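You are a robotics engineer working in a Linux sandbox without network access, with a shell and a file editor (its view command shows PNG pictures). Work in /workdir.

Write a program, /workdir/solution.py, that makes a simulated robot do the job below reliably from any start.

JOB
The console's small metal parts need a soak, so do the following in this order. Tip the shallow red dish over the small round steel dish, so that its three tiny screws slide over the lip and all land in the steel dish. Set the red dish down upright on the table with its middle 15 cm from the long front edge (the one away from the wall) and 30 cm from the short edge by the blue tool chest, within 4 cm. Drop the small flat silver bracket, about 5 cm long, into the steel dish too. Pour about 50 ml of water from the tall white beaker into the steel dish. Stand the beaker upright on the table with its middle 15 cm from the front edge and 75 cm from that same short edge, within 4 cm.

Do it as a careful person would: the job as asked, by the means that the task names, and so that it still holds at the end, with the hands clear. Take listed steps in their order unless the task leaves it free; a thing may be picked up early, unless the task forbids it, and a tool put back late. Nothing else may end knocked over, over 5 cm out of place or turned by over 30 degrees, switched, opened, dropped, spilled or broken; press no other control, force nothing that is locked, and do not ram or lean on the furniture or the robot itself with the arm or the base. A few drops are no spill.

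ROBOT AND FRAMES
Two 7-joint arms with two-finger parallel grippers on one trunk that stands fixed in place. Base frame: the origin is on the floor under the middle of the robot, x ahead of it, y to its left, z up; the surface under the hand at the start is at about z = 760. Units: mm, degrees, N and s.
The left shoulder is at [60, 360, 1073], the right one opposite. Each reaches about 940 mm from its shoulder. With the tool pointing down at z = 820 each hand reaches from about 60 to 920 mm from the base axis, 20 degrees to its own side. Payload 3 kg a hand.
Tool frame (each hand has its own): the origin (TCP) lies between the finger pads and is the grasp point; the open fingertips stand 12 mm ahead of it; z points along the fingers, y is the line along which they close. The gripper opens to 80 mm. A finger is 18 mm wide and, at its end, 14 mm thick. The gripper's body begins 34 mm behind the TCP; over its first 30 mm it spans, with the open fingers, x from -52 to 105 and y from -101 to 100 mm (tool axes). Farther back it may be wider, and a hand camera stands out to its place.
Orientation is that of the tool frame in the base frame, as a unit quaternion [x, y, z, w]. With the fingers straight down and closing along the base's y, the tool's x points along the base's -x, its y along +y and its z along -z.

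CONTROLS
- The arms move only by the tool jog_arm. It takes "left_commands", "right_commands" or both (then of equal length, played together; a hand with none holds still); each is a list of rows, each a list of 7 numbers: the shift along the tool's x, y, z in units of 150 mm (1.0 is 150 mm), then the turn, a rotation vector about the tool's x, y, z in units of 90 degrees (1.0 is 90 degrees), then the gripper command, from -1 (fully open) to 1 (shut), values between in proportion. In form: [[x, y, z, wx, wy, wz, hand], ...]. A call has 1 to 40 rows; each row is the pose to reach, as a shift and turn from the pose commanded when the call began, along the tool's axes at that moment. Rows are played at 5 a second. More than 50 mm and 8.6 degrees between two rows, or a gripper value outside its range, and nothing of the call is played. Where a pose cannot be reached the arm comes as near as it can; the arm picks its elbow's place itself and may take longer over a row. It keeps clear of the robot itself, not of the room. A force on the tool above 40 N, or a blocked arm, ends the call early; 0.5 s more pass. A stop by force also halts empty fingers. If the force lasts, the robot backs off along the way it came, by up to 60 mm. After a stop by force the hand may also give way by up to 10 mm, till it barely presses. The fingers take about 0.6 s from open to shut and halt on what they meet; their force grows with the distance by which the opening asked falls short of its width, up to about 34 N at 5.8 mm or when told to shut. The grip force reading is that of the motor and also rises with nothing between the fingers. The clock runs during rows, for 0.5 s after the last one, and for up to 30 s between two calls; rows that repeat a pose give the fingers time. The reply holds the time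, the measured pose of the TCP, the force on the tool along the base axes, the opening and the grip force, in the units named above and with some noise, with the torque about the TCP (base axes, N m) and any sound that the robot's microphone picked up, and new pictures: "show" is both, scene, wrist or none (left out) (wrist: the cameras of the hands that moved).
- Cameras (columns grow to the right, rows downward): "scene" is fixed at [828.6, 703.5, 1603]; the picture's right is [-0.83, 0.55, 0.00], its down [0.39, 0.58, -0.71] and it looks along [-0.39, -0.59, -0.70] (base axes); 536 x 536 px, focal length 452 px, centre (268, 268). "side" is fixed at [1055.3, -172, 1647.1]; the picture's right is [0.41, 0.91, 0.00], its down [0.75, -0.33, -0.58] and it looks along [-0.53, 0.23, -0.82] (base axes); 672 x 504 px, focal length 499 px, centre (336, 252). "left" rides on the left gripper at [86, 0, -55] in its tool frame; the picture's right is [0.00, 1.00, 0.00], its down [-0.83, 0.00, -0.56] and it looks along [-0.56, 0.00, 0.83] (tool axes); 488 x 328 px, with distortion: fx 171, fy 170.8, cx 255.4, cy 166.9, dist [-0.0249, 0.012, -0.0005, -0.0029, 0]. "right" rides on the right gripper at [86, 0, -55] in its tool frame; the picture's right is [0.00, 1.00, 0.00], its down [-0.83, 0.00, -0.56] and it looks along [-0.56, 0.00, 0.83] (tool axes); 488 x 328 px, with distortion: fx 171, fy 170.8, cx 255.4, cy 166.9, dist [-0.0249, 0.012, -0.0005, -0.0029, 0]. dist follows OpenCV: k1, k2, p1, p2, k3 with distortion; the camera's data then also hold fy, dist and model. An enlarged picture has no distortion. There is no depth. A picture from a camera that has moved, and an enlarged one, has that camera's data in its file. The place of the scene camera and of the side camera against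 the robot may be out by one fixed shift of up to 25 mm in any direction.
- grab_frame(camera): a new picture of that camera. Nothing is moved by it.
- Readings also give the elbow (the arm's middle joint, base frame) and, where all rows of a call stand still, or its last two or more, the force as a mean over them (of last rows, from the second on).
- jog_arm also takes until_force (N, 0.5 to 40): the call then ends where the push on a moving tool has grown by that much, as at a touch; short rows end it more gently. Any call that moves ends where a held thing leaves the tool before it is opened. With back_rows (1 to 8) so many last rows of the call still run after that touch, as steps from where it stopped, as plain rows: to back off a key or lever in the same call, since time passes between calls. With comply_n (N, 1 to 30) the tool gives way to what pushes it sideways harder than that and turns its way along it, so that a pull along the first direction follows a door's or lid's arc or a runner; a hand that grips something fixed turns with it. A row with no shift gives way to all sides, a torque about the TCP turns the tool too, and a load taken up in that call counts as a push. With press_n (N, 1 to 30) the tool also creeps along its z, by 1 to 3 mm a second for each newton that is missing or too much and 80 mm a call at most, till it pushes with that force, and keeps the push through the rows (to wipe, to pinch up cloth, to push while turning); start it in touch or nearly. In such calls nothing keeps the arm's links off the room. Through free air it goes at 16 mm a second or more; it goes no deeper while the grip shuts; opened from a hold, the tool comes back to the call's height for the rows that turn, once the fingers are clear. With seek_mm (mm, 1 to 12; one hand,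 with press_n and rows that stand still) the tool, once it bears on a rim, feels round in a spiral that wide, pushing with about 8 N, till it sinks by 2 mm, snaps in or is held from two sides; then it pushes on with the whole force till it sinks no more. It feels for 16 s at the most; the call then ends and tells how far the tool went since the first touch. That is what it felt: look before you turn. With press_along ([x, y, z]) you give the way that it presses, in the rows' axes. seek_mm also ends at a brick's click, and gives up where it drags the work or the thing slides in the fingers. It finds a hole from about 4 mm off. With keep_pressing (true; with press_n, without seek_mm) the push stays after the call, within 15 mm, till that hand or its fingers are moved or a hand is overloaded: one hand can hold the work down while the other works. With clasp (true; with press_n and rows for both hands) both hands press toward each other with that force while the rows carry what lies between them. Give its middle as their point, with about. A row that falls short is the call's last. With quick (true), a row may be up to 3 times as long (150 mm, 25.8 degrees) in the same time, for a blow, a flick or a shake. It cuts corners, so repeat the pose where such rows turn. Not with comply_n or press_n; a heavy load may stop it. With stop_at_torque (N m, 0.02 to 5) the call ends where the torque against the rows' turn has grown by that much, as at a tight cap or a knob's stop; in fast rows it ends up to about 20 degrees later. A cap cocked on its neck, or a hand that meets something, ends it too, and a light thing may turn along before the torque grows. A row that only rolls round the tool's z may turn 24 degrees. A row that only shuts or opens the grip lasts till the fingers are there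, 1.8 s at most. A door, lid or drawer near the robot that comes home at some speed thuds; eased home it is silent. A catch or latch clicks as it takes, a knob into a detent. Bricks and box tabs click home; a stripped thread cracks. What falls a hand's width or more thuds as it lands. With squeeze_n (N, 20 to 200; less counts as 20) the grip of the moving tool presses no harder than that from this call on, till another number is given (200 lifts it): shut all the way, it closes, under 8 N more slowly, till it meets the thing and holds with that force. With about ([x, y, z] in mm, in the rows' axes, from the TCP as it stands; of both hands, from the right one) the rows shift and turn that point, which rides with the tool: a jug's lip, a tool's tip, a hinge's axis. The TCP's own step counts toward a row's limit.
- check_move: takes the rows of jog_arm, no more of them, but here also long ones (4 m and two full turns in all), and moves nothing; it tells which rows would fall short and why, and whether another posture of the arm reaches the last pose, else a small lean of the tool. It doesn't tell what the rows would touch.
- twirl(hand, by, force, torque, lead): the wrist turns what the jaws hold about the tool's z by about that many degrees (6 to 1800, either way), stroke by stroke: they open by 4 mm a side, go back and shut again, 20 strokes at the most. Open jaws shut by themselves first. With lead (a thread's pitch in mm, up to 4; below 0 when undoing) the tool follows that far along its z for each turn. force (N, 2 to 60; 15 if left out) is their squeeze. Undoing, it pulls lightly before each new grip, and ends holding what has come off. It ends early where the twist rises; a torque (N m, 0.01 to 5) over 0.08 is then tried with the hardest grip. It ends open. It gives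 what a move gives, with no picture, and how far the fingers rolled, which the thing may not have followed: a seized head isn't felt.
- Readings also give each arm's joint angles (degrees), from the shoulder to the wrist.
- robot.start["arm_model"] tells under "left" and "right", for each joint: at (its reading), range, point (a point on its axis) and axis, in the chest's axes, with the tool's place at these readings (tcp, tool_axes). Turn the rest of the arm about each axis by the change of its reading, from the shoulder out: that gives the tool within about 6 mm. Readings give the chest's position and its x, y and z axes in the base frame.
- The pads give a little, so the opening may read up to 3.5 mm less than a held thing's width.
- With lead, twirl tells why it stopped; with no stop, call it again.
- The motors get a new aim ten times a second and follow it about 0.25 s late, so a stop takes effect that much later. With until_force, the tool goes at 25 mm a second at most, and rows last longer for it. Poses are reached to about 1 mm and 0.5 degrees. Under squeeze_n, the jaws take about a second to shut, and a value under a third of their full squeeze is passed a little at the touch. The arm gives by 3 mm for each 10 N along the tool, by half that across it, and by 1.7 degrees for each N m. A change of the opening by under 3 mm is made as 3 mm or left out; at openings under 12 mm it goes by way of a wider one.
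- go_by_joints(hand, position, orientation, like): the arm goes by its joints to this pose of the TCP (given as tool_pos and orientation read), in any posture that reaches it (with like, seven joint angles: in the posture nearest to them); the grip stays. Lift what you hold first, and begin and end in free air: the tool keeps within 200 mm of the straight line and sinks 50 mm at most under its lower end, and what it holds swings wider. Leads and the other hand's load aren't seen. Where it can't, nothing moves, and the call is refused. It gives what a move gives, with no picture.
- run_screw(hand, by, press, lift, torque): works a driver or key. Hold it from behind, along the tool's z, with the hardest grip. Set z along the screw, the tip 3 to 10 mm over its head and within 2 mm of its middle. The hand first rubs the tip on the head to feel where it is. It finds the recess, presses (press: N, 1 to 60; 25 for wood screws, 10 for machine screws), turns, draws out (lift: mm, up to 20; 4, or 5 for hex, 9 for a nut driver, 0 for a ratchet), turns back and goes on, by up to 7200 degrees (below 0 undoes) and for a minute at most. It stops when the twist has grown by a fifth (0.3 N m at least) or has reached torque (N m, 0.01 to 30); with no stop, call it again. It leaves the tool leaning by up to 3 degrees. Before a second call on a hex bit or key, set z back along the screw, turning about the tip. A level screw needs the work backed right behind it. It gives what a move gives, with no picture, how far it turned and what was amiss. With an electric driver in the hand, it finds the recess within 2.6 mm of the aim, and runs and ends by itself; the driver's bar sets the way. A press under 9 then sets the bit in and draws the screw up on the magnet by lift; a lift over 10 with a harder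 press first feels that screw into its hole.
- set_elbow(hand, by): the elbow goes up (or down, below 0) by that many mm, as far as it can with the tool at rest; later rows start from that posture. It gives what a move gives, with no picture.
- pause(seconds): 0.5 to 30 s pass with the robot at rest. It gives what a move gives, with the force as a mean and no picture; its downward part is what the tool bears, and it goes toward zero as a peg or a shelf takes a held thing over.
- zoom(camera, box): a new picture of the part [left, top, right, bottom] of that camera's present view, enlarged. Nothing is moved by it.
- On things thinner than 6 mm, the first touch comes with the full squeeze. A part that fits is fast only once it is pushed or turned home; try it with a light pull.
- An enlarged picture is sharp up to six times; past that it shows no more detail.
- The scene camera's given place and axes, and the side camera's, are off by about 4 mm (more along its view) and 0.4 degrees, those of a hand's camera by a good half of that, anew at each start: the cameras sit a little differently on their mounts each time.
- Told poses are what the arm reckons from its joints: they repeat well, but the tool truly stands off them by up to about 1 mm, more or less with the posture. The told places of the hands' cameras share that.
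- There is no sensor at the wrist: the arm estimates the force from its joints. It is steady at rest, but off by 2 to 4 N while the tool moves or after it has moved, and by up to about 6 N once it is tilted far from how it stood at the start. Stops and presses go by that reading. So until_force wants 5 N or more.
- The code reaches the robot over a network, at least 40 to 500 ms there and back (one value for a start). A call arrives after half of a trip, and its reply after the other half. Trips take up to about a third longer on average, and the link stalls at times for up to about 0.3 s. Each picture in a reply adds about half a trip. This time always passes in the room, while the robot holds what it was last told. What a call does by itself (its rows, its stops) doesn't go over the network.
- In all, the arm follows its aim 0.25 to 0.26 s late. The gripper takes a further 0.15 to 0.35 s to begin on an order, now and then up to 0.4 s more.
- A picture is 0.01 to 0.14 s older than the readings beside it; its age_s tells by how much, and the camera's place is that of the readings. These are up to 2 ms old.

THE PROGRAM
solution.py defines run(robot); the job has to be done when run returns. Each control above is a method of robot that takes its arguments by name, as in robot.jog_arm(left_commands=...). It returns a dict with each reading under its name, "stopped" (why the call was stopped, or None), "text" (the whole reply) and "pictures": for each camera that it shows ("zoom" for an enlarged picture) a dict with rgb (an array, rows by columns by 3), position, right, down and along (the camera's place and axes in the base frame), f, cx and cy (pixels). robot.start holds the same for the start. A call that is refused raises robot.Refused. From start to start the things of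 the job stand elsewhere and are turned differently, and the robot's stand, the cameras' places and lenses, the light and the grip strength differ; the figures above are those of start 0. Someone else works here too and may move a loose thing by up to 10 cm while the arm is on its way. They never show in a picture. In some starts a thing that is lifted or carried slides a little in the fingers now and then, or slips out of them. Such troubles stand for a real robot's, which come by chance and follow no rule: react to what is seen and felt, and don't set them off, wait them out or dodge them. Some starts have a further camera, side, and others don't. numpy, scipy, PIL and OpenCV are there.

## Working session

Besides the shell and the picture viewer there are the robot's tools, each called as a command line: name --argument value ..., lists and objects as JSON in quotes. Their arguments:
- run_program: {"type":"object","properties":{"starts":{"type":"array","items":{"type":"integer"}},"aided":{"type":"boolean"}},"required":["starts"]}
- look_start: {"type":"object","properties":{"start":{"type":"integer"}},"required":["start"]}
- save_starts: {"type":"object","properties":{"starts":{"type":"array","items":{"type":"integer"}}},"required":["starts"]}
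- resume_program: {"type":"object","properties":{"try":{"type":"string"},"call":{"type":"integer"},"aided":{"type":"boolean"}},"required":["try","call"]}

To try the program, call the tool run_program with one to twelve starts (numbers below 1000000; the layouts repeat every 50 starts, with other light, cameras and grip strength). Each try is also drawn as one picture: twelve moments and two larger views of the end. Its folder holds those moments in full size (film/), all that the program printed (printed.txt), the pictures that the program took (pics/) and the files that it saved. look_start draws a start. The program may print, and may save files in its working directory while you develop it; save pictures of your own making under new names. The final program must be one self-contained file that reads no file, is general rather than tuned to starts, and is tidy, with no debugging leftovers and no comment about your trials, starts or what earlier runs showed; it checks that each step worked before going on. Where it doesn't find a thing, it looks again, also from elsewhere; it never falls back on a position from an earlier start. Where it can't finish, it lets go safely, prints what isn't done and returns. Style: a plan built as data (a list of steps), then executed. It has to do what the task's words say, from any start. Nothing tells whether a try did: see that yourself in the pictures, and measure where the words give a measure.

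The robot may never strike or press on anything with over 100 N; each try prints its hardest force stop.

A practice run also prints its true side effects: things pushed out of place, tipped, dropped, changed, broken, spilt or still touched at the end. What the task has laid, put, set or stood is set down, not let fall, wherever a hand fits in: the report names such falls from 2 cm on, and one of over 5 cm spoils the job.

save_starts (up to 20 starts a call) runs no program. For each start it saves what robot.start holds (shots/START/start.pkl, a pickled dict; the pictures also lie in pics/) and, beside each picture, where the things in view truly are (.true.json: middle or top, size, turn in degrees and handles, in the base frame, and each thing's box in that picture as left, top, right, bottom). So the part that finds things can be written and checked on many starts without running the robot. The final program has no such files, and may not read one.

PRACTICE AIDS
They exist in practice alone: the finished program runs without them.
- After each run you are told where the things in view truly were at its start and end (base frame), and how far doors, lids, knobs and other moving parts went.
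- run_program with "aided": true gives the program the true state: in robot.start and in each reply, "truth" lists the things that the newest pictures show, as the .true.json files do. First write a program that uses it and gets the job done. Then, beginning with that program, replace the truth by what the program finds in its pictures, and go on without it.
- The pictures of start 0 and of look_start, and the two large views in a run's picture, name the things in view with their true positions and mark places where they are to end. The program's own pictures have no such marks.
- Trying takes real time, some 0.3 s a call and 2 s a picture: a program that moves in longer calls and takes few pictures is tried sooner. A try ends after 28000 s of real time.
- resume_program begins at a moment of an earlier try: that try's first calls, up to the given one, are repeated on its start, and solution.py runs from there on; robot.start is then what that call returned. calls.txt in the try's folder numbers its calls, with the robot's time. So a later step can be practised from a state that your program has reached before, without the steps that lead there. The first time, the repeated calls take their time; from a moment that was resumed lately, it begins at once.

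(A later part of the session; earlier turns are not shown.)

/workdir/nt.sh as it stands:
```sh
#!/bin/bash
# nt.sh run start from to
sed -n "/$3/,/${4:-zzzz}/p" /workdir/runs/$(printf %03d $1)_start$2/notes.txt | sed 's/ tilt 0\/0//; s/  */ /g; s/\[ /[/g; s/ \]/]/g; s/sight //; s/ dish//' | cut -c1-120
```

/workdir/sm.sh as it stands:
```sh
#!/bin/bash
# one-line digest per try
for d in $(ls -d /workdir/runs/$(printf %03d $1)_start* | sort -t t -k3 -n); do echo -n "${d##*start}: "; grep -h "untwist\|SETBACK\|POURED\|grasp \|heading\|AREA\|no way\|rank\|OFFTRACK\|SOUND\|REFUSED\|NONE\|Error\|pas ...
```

```bash
cd /workdir; ./sm.sh 22
```

```text
18: R286;gR 5 18 [15 -18 12];h-90;R0;A299;A290;gR 14 62 [-24 0 -0];A1278;Ur;gL 87 30 [0 -1 -0];h-90;.;POURED 48 391;
19: R269;gR 4 18 [-0 -18 -0];h-60;R0;A266;A263;gR 6 32 [-50 0 -0];A1277;Ur;gL 96 30 [0 -1 0];h-105;.;POURED 51 300;
20: R278;gR 4 18 [-0 -18 -0];h-75;R0;A258;A263;gR 10 62 [73 -0 0];A1159;Ur;gL 54 30 [0 -1 0];h-120;.;POURED 54 382;
21: R266;gR 5 18 [30 -18 -0];h-60;R0;A236;A238;gR 19 62 [-92 -0 20];A1090;Ur;gL 86 30 [0 -1 0];h-90;.;POURED 48 346;
22: R288;gR 3 18 [0 -18 0];h-60;R0;A276;A275;gR 24 32 [-4 0 0];A1260;Ur;gL 103 30 [0 -1 0];h-105;.;POURED 53 305;
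23: R281;gR 9 18 [15 -18 12];h-60;R0;A253;A244;gR 24 62 [52 0 -0];A1200;Ur;gL 32 30 [-0 -1 -0];sight left beaker 0 0 3 [415 198] err [3 1 0] tilt 0/0 NONE;h-105;.;POURED 48 282;
24: R289;gR 8 18 [15 -18 11];h-90;R0;A219;A221;gR 32 32 [10 0 -0];A1119;Ur;gL 182 30 [-30 -1 -0];h-135;.;POURED 56 299;
25: R276;gR 10 18 [30 -18 12];h-60;R0;A278;A282;gR 10 62 [86 0 0];A1173;Ur;gL 169 30 [-0 -1 -0];h-135;.;POURED 49 344;
```

run_program --starts '[27,28,29,30,31,32,33,8]' --aided true

```text
start 27: the program ran to its end; ended at 332 s after 231 calls; force stops 0; side effects: none; picture: runs/023_start27/film.png
truly, at the start (base frame, mm): screw dish middle [740.0, -90.0, 770.0], turned -90.0 degrees; steel rinse dish middle [386.0, 5.0, 778.0], turned 89.0 degrees; work table middle [780.0, 350.0, 383.0], turned -90.0 degrees; drive bracket middle [595.0, 59.0, 765.0], turned 130.0 degrees; water beaker middle [452.0, 285.0, 825.0], turned 71.0 degrees; alcohol bottle cap middle [574.0, 272.0, 924.0], turned -89.0 degrees; soldering station power key middle [690.0, -172.0, 846.0], slid to -0.0 (shut 0.0, open 2.0); temperature dial middle [732.0, -224.0, 853.0], turned to -120.0 degrees (shut -120.0, open 120.0); soldering station middle [720.0, -200.0, 802.0], turned -90.0 degrees; soldering iron lead middle [580.0, -206.0, 769.0]; flux bottle nozzle cap middle [580.0, 334.0, 857.0], turned -90.0 degrees; soldering iron middle [707.0, -315.0, 800.0], turned 0.0 degrees; isopropyl alcohol bottle middle [574.0, 272.0, 844.0], turned -89.0 degrees; practice board middle [655.0, -45.0, 770.0], turned -90.0 degrees; soldering iron stand middle [700.0, -315.0, 783.0], turned -90.0 degrees; flux bottle middle [580.0, 334.0, 803.0], turned -90.0 degrees
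truly, at the end (base frame, mm): screw dish middle [416.0, -222.0, 770.0], turned -77.0 degrees; steel rinse dish middle [386.0, 5.0, 778.0], turned 89.0 degrees; work table middle [780.0, 350.0, 383.0], turned -90.0 degrees; drive bracket middle [386.0, 14.0, 769.0], turned 133.0 degrees; water beaker middle [418.0, 230.0, 825.0], turned 44.0 degrees; alcohol bottle cap middle [574.0, 272.0, 924.0], turned -89.0 degrees; flux bottle nozzle cap middle [580.0, 334.0, 857.0], turned -90.0 degrees; flux bottle middle [580.0, 334.0, 803.0], turned -90.0 degrees; isopropyl alcohol bottle middle [574.0, 272.0, 844.0], turned -89.0 degrees; brass wool middle [670.0, -410.0, 782.0], slid to -0.0 (shut 0.0, open 12.0); resistor bundle middle [657.0, 443.0, 765.0], turned -88.0 degrees; brass wool tip cleaner middle [670.0, -410.0, 774.0], turned -90.0 degrees; resistor box lid middle [719.0, 435.0, 791.0], turned to -0.0 degrees (shut 0.0, open 105.0); programmer board middle [761.0, 455.0, 814.0], turned 82.0 degrees; soldering iron middle [707.0, -315.0, 800.0], turned 0.0 degrees
truly, parts that move: soldering station power key slides from 0 (shut) to 2 (open) mm: -0 at the start, -0 to -0 on the way, -0 at the end; temperature dial turns from -120 (shut) to 120 (open) degrees: -120 at the start, -120 to -120 on the way, -120 at the end; brass wool slides from 0 (shut) to 12 (open) mm: -0 at the start, -0 to -0 on the way, -0 at the end; cooling fan rotor turns from 0 (shut) to 360 (open) degrees: -0 at the start, -0 to -0 on the way, -0 at the end; resistor box lid turns from 0 (shut) to 105 (open) degrees: -0 at the start, -0 to -0 on the way, -0 at the end; fume extractor key slides from 0 (shut) to 2 (open) mm: -0 at the start, -0 to -0 on the way, -0 at the end

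start 28: the program ran to its end; ended at 259 s after 231 calls; force stops 0; side effects: none; picture: runs/023_start28/film.png
truly, at the start (base frame, mm): screw dish middle [740.0, -190.0, 770.0], turned -90.0 degrees; steel rinse dish middle [413.0, -127.0, 778.0], turned 12.0 degrees; work table middle [780.0, 250.0, 383.0], turned -90.0 degrees; drive bracket middle [548.0, 50.0, 765.0], turned 15.0 degrees; water beaker middle [381.0, 137.0, 825.0], turned -144.0 degrees; alcohol bottle cap middle [574.0, 172.0, 924.0], turned -89.0 degrees; soldering station power key middle [690.0, -272.0, 846.0], slid to -0.0 (shut 0.0, open 2.0); flux bottle nozzle cap middle [580.0, 234.0, 857.0], turned -90.0 degrees; cooling fan rotor middle [725.0, 113.0, 813.0], turned to -0.0 degrees (shut 0.0, open 360.0); temperature dial middle [732.0, -324.0, 853.0], turned to -120.0 degrees (shut -120.0, open 120.0); isopropyl alcohol bottle middle [574.0, 172.0, 844.0], turned -89.0 degrees; soldering iron lead middle [580.0, -306.0, 769.0]; yellow jumper wire middle [768.0, 277.0, 835.0]; red jumper wire middle [772.0, 266.0, 829.0]; black jumper wire middle [774.0, 273.0, 830.0]; green jumper wire middle [766.0, 263.0, 822.0]
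truly, at the end (base frame, mm): screw dish middle [416.0, -318.0, 770.0], turned -64.0 degrees; steel rinse dish middle [413.0, -127.0, 778.0], turned 12.0 degrees; work table middle [780.0, 250.0, 383.0], turned -90.0 degrees; drive bracket middle [422.0, -123.0, 769.0], turned 5.0 degrees; water beaker middle [416.0, 136.0, 825.0], turned -143.0 degrees; alcohol bottle cap middle [574.0, 172.0, 924.0], turned -89.0 degrees; flux bottle nozzle cap middle [580.0, 234.0, 857.0], turned -90.0 degrees; brass wool middle [670.0, -510.0, 782.0], slid to -0.0 (shut 0.0, open 12.0); soldering iron middle [707.0, -415.0, 800.0], turned 0.0 degrees; soldering iron lead middle [580.0, -306.0, 769.0]; brass wool tip cleaner middle [670.0, -510.0, 774.0], turned -90.0 degrees; temperature dial middle [732.0, -324.0, 853.0], turned to -120.0 degrees (shut -120.0, open 120.0); soldering station power key middle [690.0, -272.0, 846.0], slid to -0.0 (shut 0.0, open 2.0); flux bottle middle [580.0, 234.0, 803.0], turned -90.0 degrees; resistor bundle middle [657.0, 343.0, 765.0], turned -88.0 degrees
truly, parts that move: soldering station power key slides from 0 (shut) to 2 (open) mm: -0 at the start, -0 to -0 on the way, -0 at the end; cooling fan rotor turns from 0 (shut) to 360 (open) degrees: -0 at the start, -0 to -0 on the way, -0 at the end; temperature dial turns from -120 (shut) to 120 (open) degrees: -120 at the start, -120 to -120 on the way, -120 at the end; brass wool slides from 0 (shut) to 12 (open) mm: -0 at the start, -0 to -0 on the way, -0 at the end; resistor box lid turns from 0 (shut) to 105 (open) degrees: -0 at the start, -0 to -0 on the way, -0 at the end; fume extractor key slides from 0 (shut) to 2 (open) mm: -0 at the start, -0 to -0 on the way, -0 at the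 end

start 29: the program ran to its end; ended at 314 s after 251 calls; force stops 0; side effects: none; picture: runs/023_start29/film.png
truly, at the start (base frame, mm): screw dish middle [840.0, -140.0, 770.0], turned -90.0 degrees; steel rinse dish middle [482.0, -29.0, 778.0], turned 87.0 degrees; work table middle [880.0, 300.0, 383.0], turned -90.0 degrees; drive bracket middle [685.0, 32.0, 765.0], turned 81.0 degrees; water beaker middle [418.0, 317.0, 825.0], turned -52.0 degrees; alcohol bottle cap middle [674.0, 222.0, 924.0], turned -89.0 degrees; flux bottle nozzle cap middle [680.0, 284.0, 857.0], turned -90.0 degrees; isopropyl alcohol bottle middle [674.0, 222.0, 844.0], turned -89.0 degrees; soldering station power key middle [790.0, -222.0, 846.0], slid to -0.0 (shut 0.0, open 2.0); soldering iron lead middle [680.0, -256.0, 769.0]; flux bottle middle [680.0, 284.0, 803.0], turned -90.0 degrees; temperature dial middle [832.0, -274.0, 853.0], turned to -120.0 degrees (shut -120.0, open 120.0); console front cover middle [730.0, 201.0, 785.0], turned -90.0 degrees
truly, at the end (base frame, mm): screw dish middle [520.0, -271.0, 770.0], turned -96.0 degrees; steel rinse dish middle [482.0, -29.0, 778.0], turned 87.0 degrees; work table middle [880.0, 300.0, 383.0], turned -90.0 degrees; drive bracket middle [482.0, -15.0, 771.0], turned 78.0 degrees; water beaker middle [518.0, 180.0, 825.0], turned -52.0 degrees; alcohol bottle cap middle [674.0, 222.0, 924.0], turned -89.0 degrees; flux bottle nozzle cap middle [680.0, 284.0, 857.0], turned -90.0 degrees
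truly, parts that move: soldering station power key slides from 0 (shut) to 2 (open) mm: -0 at the start, -0 to -0 on the way, -0 at the end; temperature dial turns from -120 (shut) to 120 (open) degrees: -120 at the start, -120 to -120 on the way, -120 at the end; cooling fan rotor turns from 0 (shut) to 360 (open) degrees: -0 at the start, -0 to -0 on the way, -0 at the end; resistor box lid turns from 0 (shut) to 105 (open) degrees: -0 at the start, -0 to -0 on the way, -0 at the end; brass wool slides from 0 (shut) to 12 (open) mm: -0 at the start, -0 to -0 on the way, -0 at the end; fume extractor key slides from 0 (shut) to 2 (open) mm: -0 at the start, -0 to -0 on the way, -0 at the end
Could not drop the bracket into the steel dish yet: the bracket is no longer at its place

start 30: the program ran to its end; ended at 395 s after 250 calls; force stops 0; side effects: none; picture: runs/023_start30/film.png
truly, at the start (base frame, mm): screw dish middle [790.0, -190.0, 770.0], turned -90.0 degrees; steel rinse dish middle [436.0, -154.0, 778.0], turned -142.0 degrees; work table middle [830.0, 250.0, 383.0], turned -90.0 degrees; drive bracket middle [673.0, -58.0, 765.0], turned 118.0 degrees; water beaker middle [478.0, 469.0, 825.0], turned -133.0 degrees; alcohol bottle cap middle [624.0, 172.0, 924.0], turned -88.0 degrees; flux bottle nozzle cap middle [630.0, 234.0, 857.0], turned -90.0 degrees; isopropyl alcohol bottle middle [624.0, 172.0, 844.0], turned -88.0 degrees; cooling fan rotor middle [775.0, 113.0, 813.0], turned to -0.0 degrees (shut 0.0, open 360.0); console front cover middle [680.0, 151.0, 785.0], turned -90.0 degrees; flux bottle middle [630.0, 234.0, 803.0], turned -90.0 degrees; yellow jumper wire middle [818.0, 277.0, 835.0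]; red jumper wire middle [821.0, 267.0, 829.0]; black jumper wire middle [824.0, 274.0, 830.0]; green jumper wire middle [816.0, 263.0, 822.0]; brown jumper wire middle [828.0, 277.0, 828.0]
truly, at the end (base frame, mm): screw dish middle [468.0, -323.0, 770.0], turned -62.0 degrees; steel rinse dish middle [436.0, -154.0, 778.0], turned -142.0 degrees; work table middle [830.0, 250.0, 383.0], turned -90.0 degrees; drive bracket middle [436.0, -153.0, 769.0], turned 105.0 degrees; water beaker middle [467.0, 130.0, 825.0], turned -133.0 degrees; alcohol bottle cap middle [624.0, 172.0, 924.0], turned -88.0 degrees; flux bottle nozzle cap middle [630.0, 234.0, 857.0], turned -90.0 degrees; soldering iron lead middle [630.0, -306.0, 769.0]; brass wool middle [720.0, -510.0, 782.0], slid to -0.0 (shut 0.0, open 12.0)
truly, parts that move: cooling fan rotor turns from 0 (shut) to 360 (open) degrees: -0 at the start, -0 to -0 on the way, -0 at the end; resistor box lid turns from 0 (shut) to 105 (open) degrees: -0 at the start, -0 to -0 on the way, -0 at the end; soldering station power key slides from 0 (shut) to 2 (open) mm: -0 at the start, -0 to -0 on the way, -0 at the end; temperature dial turns from -120 (shut) to 120 (open) degrees: -120 at the start, -120 to -120 on the way, -120 at the end; brass wool slides from 0 (shut) to 12 (open) mm: -0 at the start, -0 to -0 on the way, -0 at the end; fume extractor key slides from 0 (shut) to 2 (open) mm: -0 at the start, -0 to -0 on the way, -0 at the end; near box latch turns from 0 (shut) to 90 (open) degrees: -0 at the start, -0 to -0 on the way, -0 at the end
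Could not drop the bracket into the steel dish yet: the bracket is no longer at its place

start 31: the program ran to its end; ended at 273 s after 231 calls; force stops 0; side effects: none; picture: runs/023_start31/film.png
truly, at the start (base frame, mm): screw dish middle [740.0, -140.0, 770.0], turned -90.0 degrees; steel rinse dish middle [350.0, -70.0, 778.0], turned -96.0 degrees; work table middle [780.0, 300.0, 383.0], turned -90.0 degrees; drive bracket middle [590.0, 4.0, 765.0], turned 147.0 degrees; water beaker middle [457.0, 458.0, 825.0], turned 102.0 degrees; alcohol bottle cap middle [574.0, 222.0, 924.0], turned -89.0 degrees; soldering station power key middle [690.0, -222.0, 846.0], slid to -0.0 (shut 0.0, open 2.0); flux bottle nozzle cap middle [580.0, 284.0, 857.0], turned -90.0 degrees; isopropyl alcohol bottle middle [574.0, 222.0, 844.0], turned -89.0 degrees; temperature dial middle [732.0, -274.0, 853.0], turned to -120.0 degrees (shut -120.0, open 120.0); flux bottle middle [580.0, 284.0, 803.0], turned -90.0 degrees; soldering iron lead middle [580.0, -256.0, 769.0]; soldering station middle [720.0, -250.0, 802.0], turned -90.0 degrees; practice board middle [655.0, -95.0, 770.0], turned -90.0 degrees; console front cover middle [630.0, 201.0, 785.0], turned -90.0 degrees; soldering iron middle [707.0, -365.0, 800.0], turned 0.0 degrees
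truly, at the end (base frame, mm): screw dish middle [413.0, -269.0, 770.0], turned -108.0 degrees; steel rinse dish middle [350.0, -70.0, 778.0], turned -96.0 degrees; work table middle [780.0, 300.0, 383.0], turned -90.0 degrees; drive bracket middle [353.0, -61.0, 769.0], turned 158.0 degrees; water beaker middle [419.0, 184.0, 825.0], turned 73.0 degrees; alcohol bottle cap middle [574.0, 222.0, 924.0], turned -89.0 degrees; flux bottle nozzle cap middle [580.0, 284.0, 857.0], turned -90.0 degrees; flux bottle middle [580.0, 284.0, 803.0], turned -90.0 degrees; brass wool middle [670.0, -460.0, 782.0], slid to -0.0 (shut 0.0, open 12.0); isopropyl alcohol bottle middle [574.0, 222.0, 844.0], turned -89.0 degrees; brass wool tip cleaner middle [670.0, -460.0, 774.0], turned -90.0 degrees; soldering iron middle [707.0, -365.0, 800.0], turned 0.0 degrees; resistor bundle middle [657.0, 393.0, 765.0], turned -88.0 degrees
truly, parts that move: soldering station power key slides from 0 (shut) to 2 (open) mm: -0 at the start, -0 to -0 on the way, -0 at the end; temperature dial turns from -120 (shut) to 120 (open) degrees: -120 at the start, -120 to -120 on the way, -120 at the end; cooling fan rotor turns from 0 (shut) to 360 (open) degrees: -0 at the start, -0 to -0 on the way, -0 at the end; brass wool slides from 0 (shut) to 12 (open) mm: -0 at the start, -0 to -0 on the way, -0 at the end; resistor box lid turns from 0 (shut) to 105 (open) degrees: -0 at the start, -0 to -0 on the way, -0 at the end; near box latch turns from 0 (shut) to 90 (open) degrees: -0 at the start, -0 to -0 on the way, -0 at the end; far box latch turns from 0 (shut) to 90 (open) degrees: -0 at the start, -0 to -0 on the way, -0 at the end

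start 32: the program ran to its end; ended at 273 s after 242 calls; force stops 0; side effects: none; picture: runs/023_start32/film.png
truly, at the start (base frame, mm): screw dish middle [740.0, -190.0, 770.0], turned -90.0 degrees; steel rinse dish middle [391.0, -21.0, 778.0], turned -176.0 degrees; work table middle [780.0, 250.0, 383.0], turned -90.0 degrees; drive bracket middle [602.0, -21.0, 765.0], turned 159.0 degrees; water beaker middle [452.0, 187.0, 825.0], turned 22.0 degrees; alcohol bottle cap middle [574.0, 172.0, 924.0], turned -88.0 degrees; flux bottle nozzle cap middle [580.0, 234.0, 857.0], turned -90.0 degrees; isopropyl alcohol bottle middle [574.0, 172.0, 844.0], turned -88.0 degrees; soldering station power key middle [690.0, -272.0, 846.0], slid to -0.0 (shut 0.0, open 2.0); temperature dial middle [732.0, -324.0, 853.0], turned to -120.0 degrees (shut -120.0, open 120.0); cooling fan rotor middle [725.0, 113.0, 813.0], turned to -0.0 degrees (shut 0.0, open 360.0); flux bottle middle [580.0, 234.0, 803.0], turned -90.0 degrees; yellow jumper wire middle [768.0, 277.0, 835.0]; console front cover middle [630.0, 151.0, 785.0], turned -90.0 degrees; red jumper wire middle [771.0, 267.0, 829.0]; black jumper wire middle [774.0, 274.0, 830.0]
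truly, at the end (base frame, mm): screw dish middle [426.0, -322.0, 770.0], turned -71.0 degrees; steel rinse dish middle [391.0, -21.0, 778.0], turned -176.0 degrees; work table middle [780.0, 250.0, 383.0], turned -90.0 degrees; drive bracket middle [392.0, -21.0, 769.0], turned 151.0 degrees; water beaker middle [419.0, 130.0, 825.0], turned 9.0 degrees; alcohol bottle cap middle [574.0, 172.0, 924.0], turned -88.0 degrees; flux bottle nozzle cap middle [580.0, 234.0, 857.0], turned -90.0 degrees; brass wool middle [670.0, -510.0, 782.0], slid to -0.0 (shut 0.0, open 12.0); soldering iron middle [707.0, -415.0, 800.0], turned 0.0 degrees; soldering iron lead middle [580.0, -306.0, 769.0]; brass wool tip cleaner middle [670.0, -510.0, 774.0], turned -90.0 degrees; temperature dial middle [732.0, -324.0, 853.0], turned to -120.0 degrees (shut -120.0, open 120.0); soldering station power key middle [690.0, -272.0, 846.0], slid to -0.0 (shut 0.0, open 2.0); flux bottle middle [580.0, 234.0, 803.0], turned -90.0 degrees; resistor bundle middle [656.0, 343.0, 765.0], turned -88.0 degrees
truly, parts that move: soldering station power key slides from 0 (shut) to 2 (open) mm: -0 at the start, -0 to -0 on the way, -0 at the end; temperature dial turns from -120 (shut) to 120 (open) degrees: -120 at the start, -120 to -120 on the way, -120 at the end; cooling fan rotor turns from 0 (shut) to 360 (open) degrees: -0 at the start, -0 to -0 on the way, -0 at the end; brass wool slides from 0 (shut) to 12 (open) mm: -0 at the start, -0 to -0 on the way, -0 at the end; resistor box lid turns from 0 (shut) to 105 (open) degrees: -0 at the start, -0 to -0 on the way, -0 at the end; fume extractor key slides from 0 (shut) to 2 (open) mm: -0 at the start, -0 to -0 on the way, -0 at the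 end

start 33: the program ran to its end; ended at 260 s after 231 calls; force stops 0; side effects: none; picture: runs/023_start33/film.png
truly, at the start (base frame, mm): screw dish middle [740.0, -140.0, 770.0], turned -90.0 degrees; steel rinse dish middle [525.0, -53.0, 778.0], turned -4.0 degrees; work table middle [780.0, 300.0, 383.0], turned -90.0 degrees; drive bracket middle [567.0, 67.0, 765.0], turned 91.0 degrees; water beaker middle [330.0, 316.0, 825.0], turned 97.0 degrees; alcohol bottle cap middle [574.0, 222.0, 924.0], turned -88.0 degrees; soldering station power key middle [690.0, -222.0, 846.0], slid to -0.0 (shut 0.0, open 2.0); flux bottle nozzle cap middle [580.0, 284.0, 857.0], turned -90.0 degrees; temperature dial middle [732.0, -274.0, 853.0], turned to -120.0 degrees (shut -120.0, open 120.0); isopropyl alcohol bottle middle [574.0, 222.0, 844.0], turned -88.0 degrees; soldering iron lead middle [580.0, -256.0, 769.0]; soldering iron middle [707.0, -365.0, 800.0], turned 0.0 degrees; soldering station middle [720.0, -250.0, 802.0], turned -90.0 degrees; yellow jumper wire middle [768.0, 327.0, 835.0]; red jumper wire middle [771.0, 317.0, 829.0]; cooling fan rotor middle [725.0, 163.0, 813.0], turned to -0.0 degrees (shut 0.0, open 360.0)
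truly, at the end (base frame, mm): screw dish middle [420.0, -266.0, 770.0], turned -94.0 degrees; steel rinse dish middle [525.0, -53.0, 778.0], turned -4.0 degrees; work table middle [780.0, 300.0, 383.0], turned -90.0 degrees; drive bracket middle [524.0, -57.0, 769.0], turned 98.0 degrees; water beaker middle [417.0, 190.0, 825.0], turned 112.0 degrees; alcohol bottle cap middle [574.0, 222.0, 924.0], turned -88.0 degrees; flux bottle nozzle cap middle [580.0, 284.0, 857.0], turned -90.0 degrees; flux bottle middle [580.0, 284.0, 803.0], turned -90.0 degrees; brass wool middle [670.0, -460.0, 782.0], slid to -0.0 (shut 0.0, open 12.0); isopropyl alcohol bottle middle [574.0, 222.0, 844.0], turned -88.0 degrees; brass wool tip cleaner middle [670.0, -460.0, 774.0], turned -90.0 degrees; soldering iron middle [707.0, -365.0, 800.0], turned 0.0 degrees
truly, parts that move: soldering station power key slides from 0 (shut) to 2 (open) mm: -0 at the start, -0 to -0 on the way, -0 at the end; temperature dial turns from -120 (shut) to 120 (open) degrees: -120 at the start, -120 to -120 on the way, -120 at the end; cooling fan rotor turns from 0 (shut) to 360 (open) degrees: -0 at the start, -0 to -0 on the way, -0 at the end; brass wool slides from 0 (shut) to 12 (open) mm: -0 at the start, -0 to -0 on the way, -0 at the end; resistor box lid turns from 0 (shut) to 105 (open) degrees: -0 at the start, -0 to -0 on the way, -0 at the end; fume extractor key slides from 0 (shut) to 2 (open) mm: -0 at the start, -0 to -0 on the way, -0 at the end

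start 8: the program ran to its end; ended at 202 s after 163 calls; force stops 0; side effects: none; picture: runs/023_start8/film.png
truly, at the start (base frame, mm): screw dish middle [740.0, -90.0, 770.0], turned -90.0 degrees; steel rinse dish middle [448.0, -33.0, 778.0], turned -112.0 degrees; work table middle [780.0, 350.0, 383.0], turned -90.0 degrees; drive bracket middle [638.0, 92.0, 765.0], turned 9.0 degrees; water beaker middle [456.0, 430.0, 825.0], turned -92.0 degrees; alcohol bottle cap middle [574.0, 272.0, 924.0], turned -89.0 degrees; soldering station power key middle [690.0, -172.0, 846.0], slid to -0.0 (shut 0.0, open 2.0); temperature dial middle [732.0, -224.0, 853.0], turned to -120.0 degrees (shut -120.0, open 120.0); flux bottle nozzle cap middle [580.0, 334.0, 857.0], turned -90.0 degrees; isopropyl alcohol bottle middle [574.0, 272.0, 844.0], turned -89.0 degrees; soldering station middle [720.0, -200.0, 802.0], turned -90.0 degrees; flux bottle middle [580.0, 334.0, 803.0], turned -90.0 degrees; soldering iron lead middle [580.0, -206.0, 769.0]; console front cover middle [630.0, 251.0, 785.0], turned -90.0 degrees; practice board middle [655.0, -45.0, 770.0], turned -90.0 degrees; soldering iron middle [707.0, -315.0, 800.0], turned 0.0 degrees
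truly, at the end (base frame, mm): screw dish middle [428.0, -152.0, 770.0], turned -167.0 degrees; steel rinse dish middle [447.0, -33.0, 778.0], turned -113.0 degrees; case screw middle [422.0, -47.0, 766.0], turned -162.0 degrees; case screw middle [475.0, -42.0, 766.0], turned -33.0 degrees; case screw middle [424.0, -15.0, 766.0], turned 133.0 degrees; work table middle [780.0, 350.0, 383.0], turned -90.0 degrees; drive bracket middle [638.0, 92.0, 765.0], turned 9.0 degrees; water beaker middle [456.0, 430.0, 825.0], turned -92.0 degrees; soldering iron lead middle [580.0, -206.0, 769.0]; soldering station power key middle [690.0, -172.0, 846.0], slid to -0.0 (shut 0.0, open 2.0); practice board middle [655.0, -45.0, 770.0], turned -90.0 degrees; temperature dial middle [732.0, -224.0, 853.0], turned to -120.0 degrees (shut -120.0, open 120.0); soldering station middle [720.0, -200.0, 802.0], turned -90.0 degrees; soldering iron middle [707.0, -315.0, 800.0], turned 0.0 degrees; soldering iron stand middle [700.0, -315.0, 783.0], turned -90.0 degrees; alcohol bottle cap middle [574.0, 272.0, 924.0], turned -89.0 degrees
truly, parts that move: soldering station power key slides from 0 (shut) to 2 (open) mm: -0 at the start, -0 to -0 on the way, -0 at the end; temperature dial turns from -120 (shut) to 120 (open) degrees: -120 at the start, -120 to -120 on the way, -120 at the end; cooling fan rotor turns from 0 (shut) to 360 (open) degrees: -0 at the start, -0 to -0 on the way, -0 at the end; brass wool slides from 0 (shut) to 12 (open) mm: -0 at the start, -0 to -0 on the way, -0 at the end; near box latch turns from 0 (shut) to 90 (open) degrees: -0 at the start, -0 to -0 on the way, -0 at the end; resistor box lid turns from 0 (shut) to 105 (open) degrees: -0 at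 the start, -0 to -0 on the way, -0 at the end; fume extractor key slides from 0 (shut) to 2 (open) mm: -0 at the start, -0 to -0 on the way, -0 at the end
Could not tip the screws into the steel dish yet: the red dish left the fingers
Could not tip the screws into the steel dish yet: the right hand finds no clear way within its reach
Could not tip the screws into the steel dish yet: the right hand finds no clear way within its reach
Could not tip the screws into the steel dish yet: the right hand finds no clear way within its reach
Could not tip the screws into the steel dish yet: the right hand finds no clear way within its reach
Could not tip the screws into the steel dish yet: the right hand finds no clear way within its reach
Could not tip the screws into the steel dish yet: the right hand finds no clear way within its reach
Could not tip the screws into the steel dish yet: the right hand finds no clear way within its reach
Not done: tip the screws into the steel dish; set the red dish down; drop the bracket into the steel dish; pour 50 ml into the steel dish; stand the beaker on the table; see that the red dish is still in place; take the hands away.
```

```bash
cd /workdir; ./sm.sh 23
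```

```text
8: R259;gR 4 18 [-15 -18 -10]; rank 6 227 219;h-180;SB@124 red left fingers; no way right 1;SB@131 right hand finds no clear way within its reach; no way right 1;SB@137 right hand finds no clear way within its reach; no way right 1;SB@143 right hand finds no clear way within its reach; no way right 1;SB@147 right hand finds no clear way within its reach; no way right 1;SB@151 right hand finds no clear way within its reach; no way right 1;SB@155 right hand finds no clear way within its reach; no way right 1;SB@159 right hand finds no clear way within its reach; no way right 1;
27: R285;gR 4 18 [15 -18 0];h-60;R0;A288;A280;gR 15 62 [40 0 0];A1099;Ur;gL 45 30 [0 -1 0];h-120;.;POURED 54 345;
28: R286;gR 9 18 [15 -18 12];h-60;R0;A297;A279;gR 10 32 [14 5 0];A1209;Ur;gL 84 30 [-0 -1 -0];h-90;.;POURED 42 339;
29: R297;gR 1 18 [30 -18 0];h-60;R0;A300;A288;gR 22 32 [82 0 0];sight right bracket 0 NONE;sight left bracket 0 0 1 [664 61] err [3 -24 0] 7 deg tilt 0;SB@148 bracket is no longer at its place;A302;sight right bracket 0 NONE;gR 15 32 [-88 0 35];A1142;Ur;gL 85 30 [0 -1 0];h-90;.;POURED 49 396;
30: R293;gR 4 18 [15 -18 -0];h-75;R0;A263;A262;gR 12 32 [-62 -0 -0];sight right bracket 0 NONE;sight left bracket 0 NONE;SB@147 bracket is no longer at its place;A243;sight right bracket 0 NONE;gR 31 62 [26 0 -20];A1124;Ur;gL 49 30 [-0 -1 0];h-90;.;POURED 54 327;
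31: R275;gR 4 18 [-0 -18 -0];h-75;R0;A222;A228;gR 15 62 [58 0 0];A1068;Ur;gL 152 30 [0 -1 -0];h-120;.;POURED 51 353;
32: R282;gR 2 18 [-15 -18 -10]; rank 8 237 220;h-60;R0;A255;A255;gR 25 62 [68 -0 -20];A1172;Ur;gL 45 30 [-0 -1 -0];h-105;.;POURED 56 366;
33: R313;gR 6 18 [30 -18 12];h-60;R0;A262;A249;gR 5 62 [-0 0 -0];A1154;gL 95 30 [-30 -1 12];h-105;.;POURED 56 359;
```

```bash
cd /workdir; ls; wc -l src/*.py; ./nt.sh 23 8 heading | head -80
```

```text
cl.py
cm.py
dev
ed.py
jq.py
lg.py
m1.py
m2.py
m3.py
m4.py
mk.sh
mont.py
nt.sh
pics
rl.py
runs
shots
sm.sh
solution.py
src
src_013
src_015
src_017
start0
t1.py
t10.py
t11.py
t12.py
t13.py
t2.py
t3.py
t4.py
t5.py
t6.py
t7.py
t8.py
t9.py
tt.py
v
  185 src/a_geom.py
  343 src/b_vision.py
  389 src/c_hand.py
  435 src/d_job.py
 1352 total
[111 159s] heading -180
[112 159s] seat 3.62 2.79 err [-0.8 2.3 -2.3] tilt 0/4 2.60
[115 164s] seat -1.96 2.79 err [1.9 3.1 -2.4] tilt 56/56 2.60
[117 164s] right steel 0.32 1.00 -0.53 [449.6 -32.7] err [1.6 0.3 -0.5] 
[119 172s] tilted 56 104 [505. -34.4 874.8] [-33.5, 66.7, 82.3, 132.1, -109.6, 84.6, -164.8]
[120 172s] seat -1.96 2.79 err [1.7 3.6 -1.8] tilt 56/56 2.60
[123 176s] route [2, 29, 32, 32, 32, 32, 32, 32, 32, 19, 0, 0, 0, 0]
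[124 180s] STOP stopped in row 13 (right hand): the held thing left the tool; the commanded pose is now the measured one
[124 180s] SETBACK the red left the fingers
[131 185s] no way right 1
[131 185s] SETBACK the right hand finds no clear way within its reach
[137 190s] no way right 1
[137 190s] SETBACK the right hand finds no clear way within its reach
[143 195s] no way right 1
[143 195s] SETBACK the right hand finds no clear way within its reach
[147 195s] no way right 1
[147 195s] SETBACK the right hand finds no clear way within its reach
[151 195s] no way right 1
[151 195s] SETBACK the right hand finds no clear way within its reach
[155 195s] no way right 1
[155 195s] SETBACK the right hand finds no clear way within its reach
[159 195s] no way right 1
[159 195s] SETBACK the right hand finds no clear way within its reach
[163 195s] no way right 1
```

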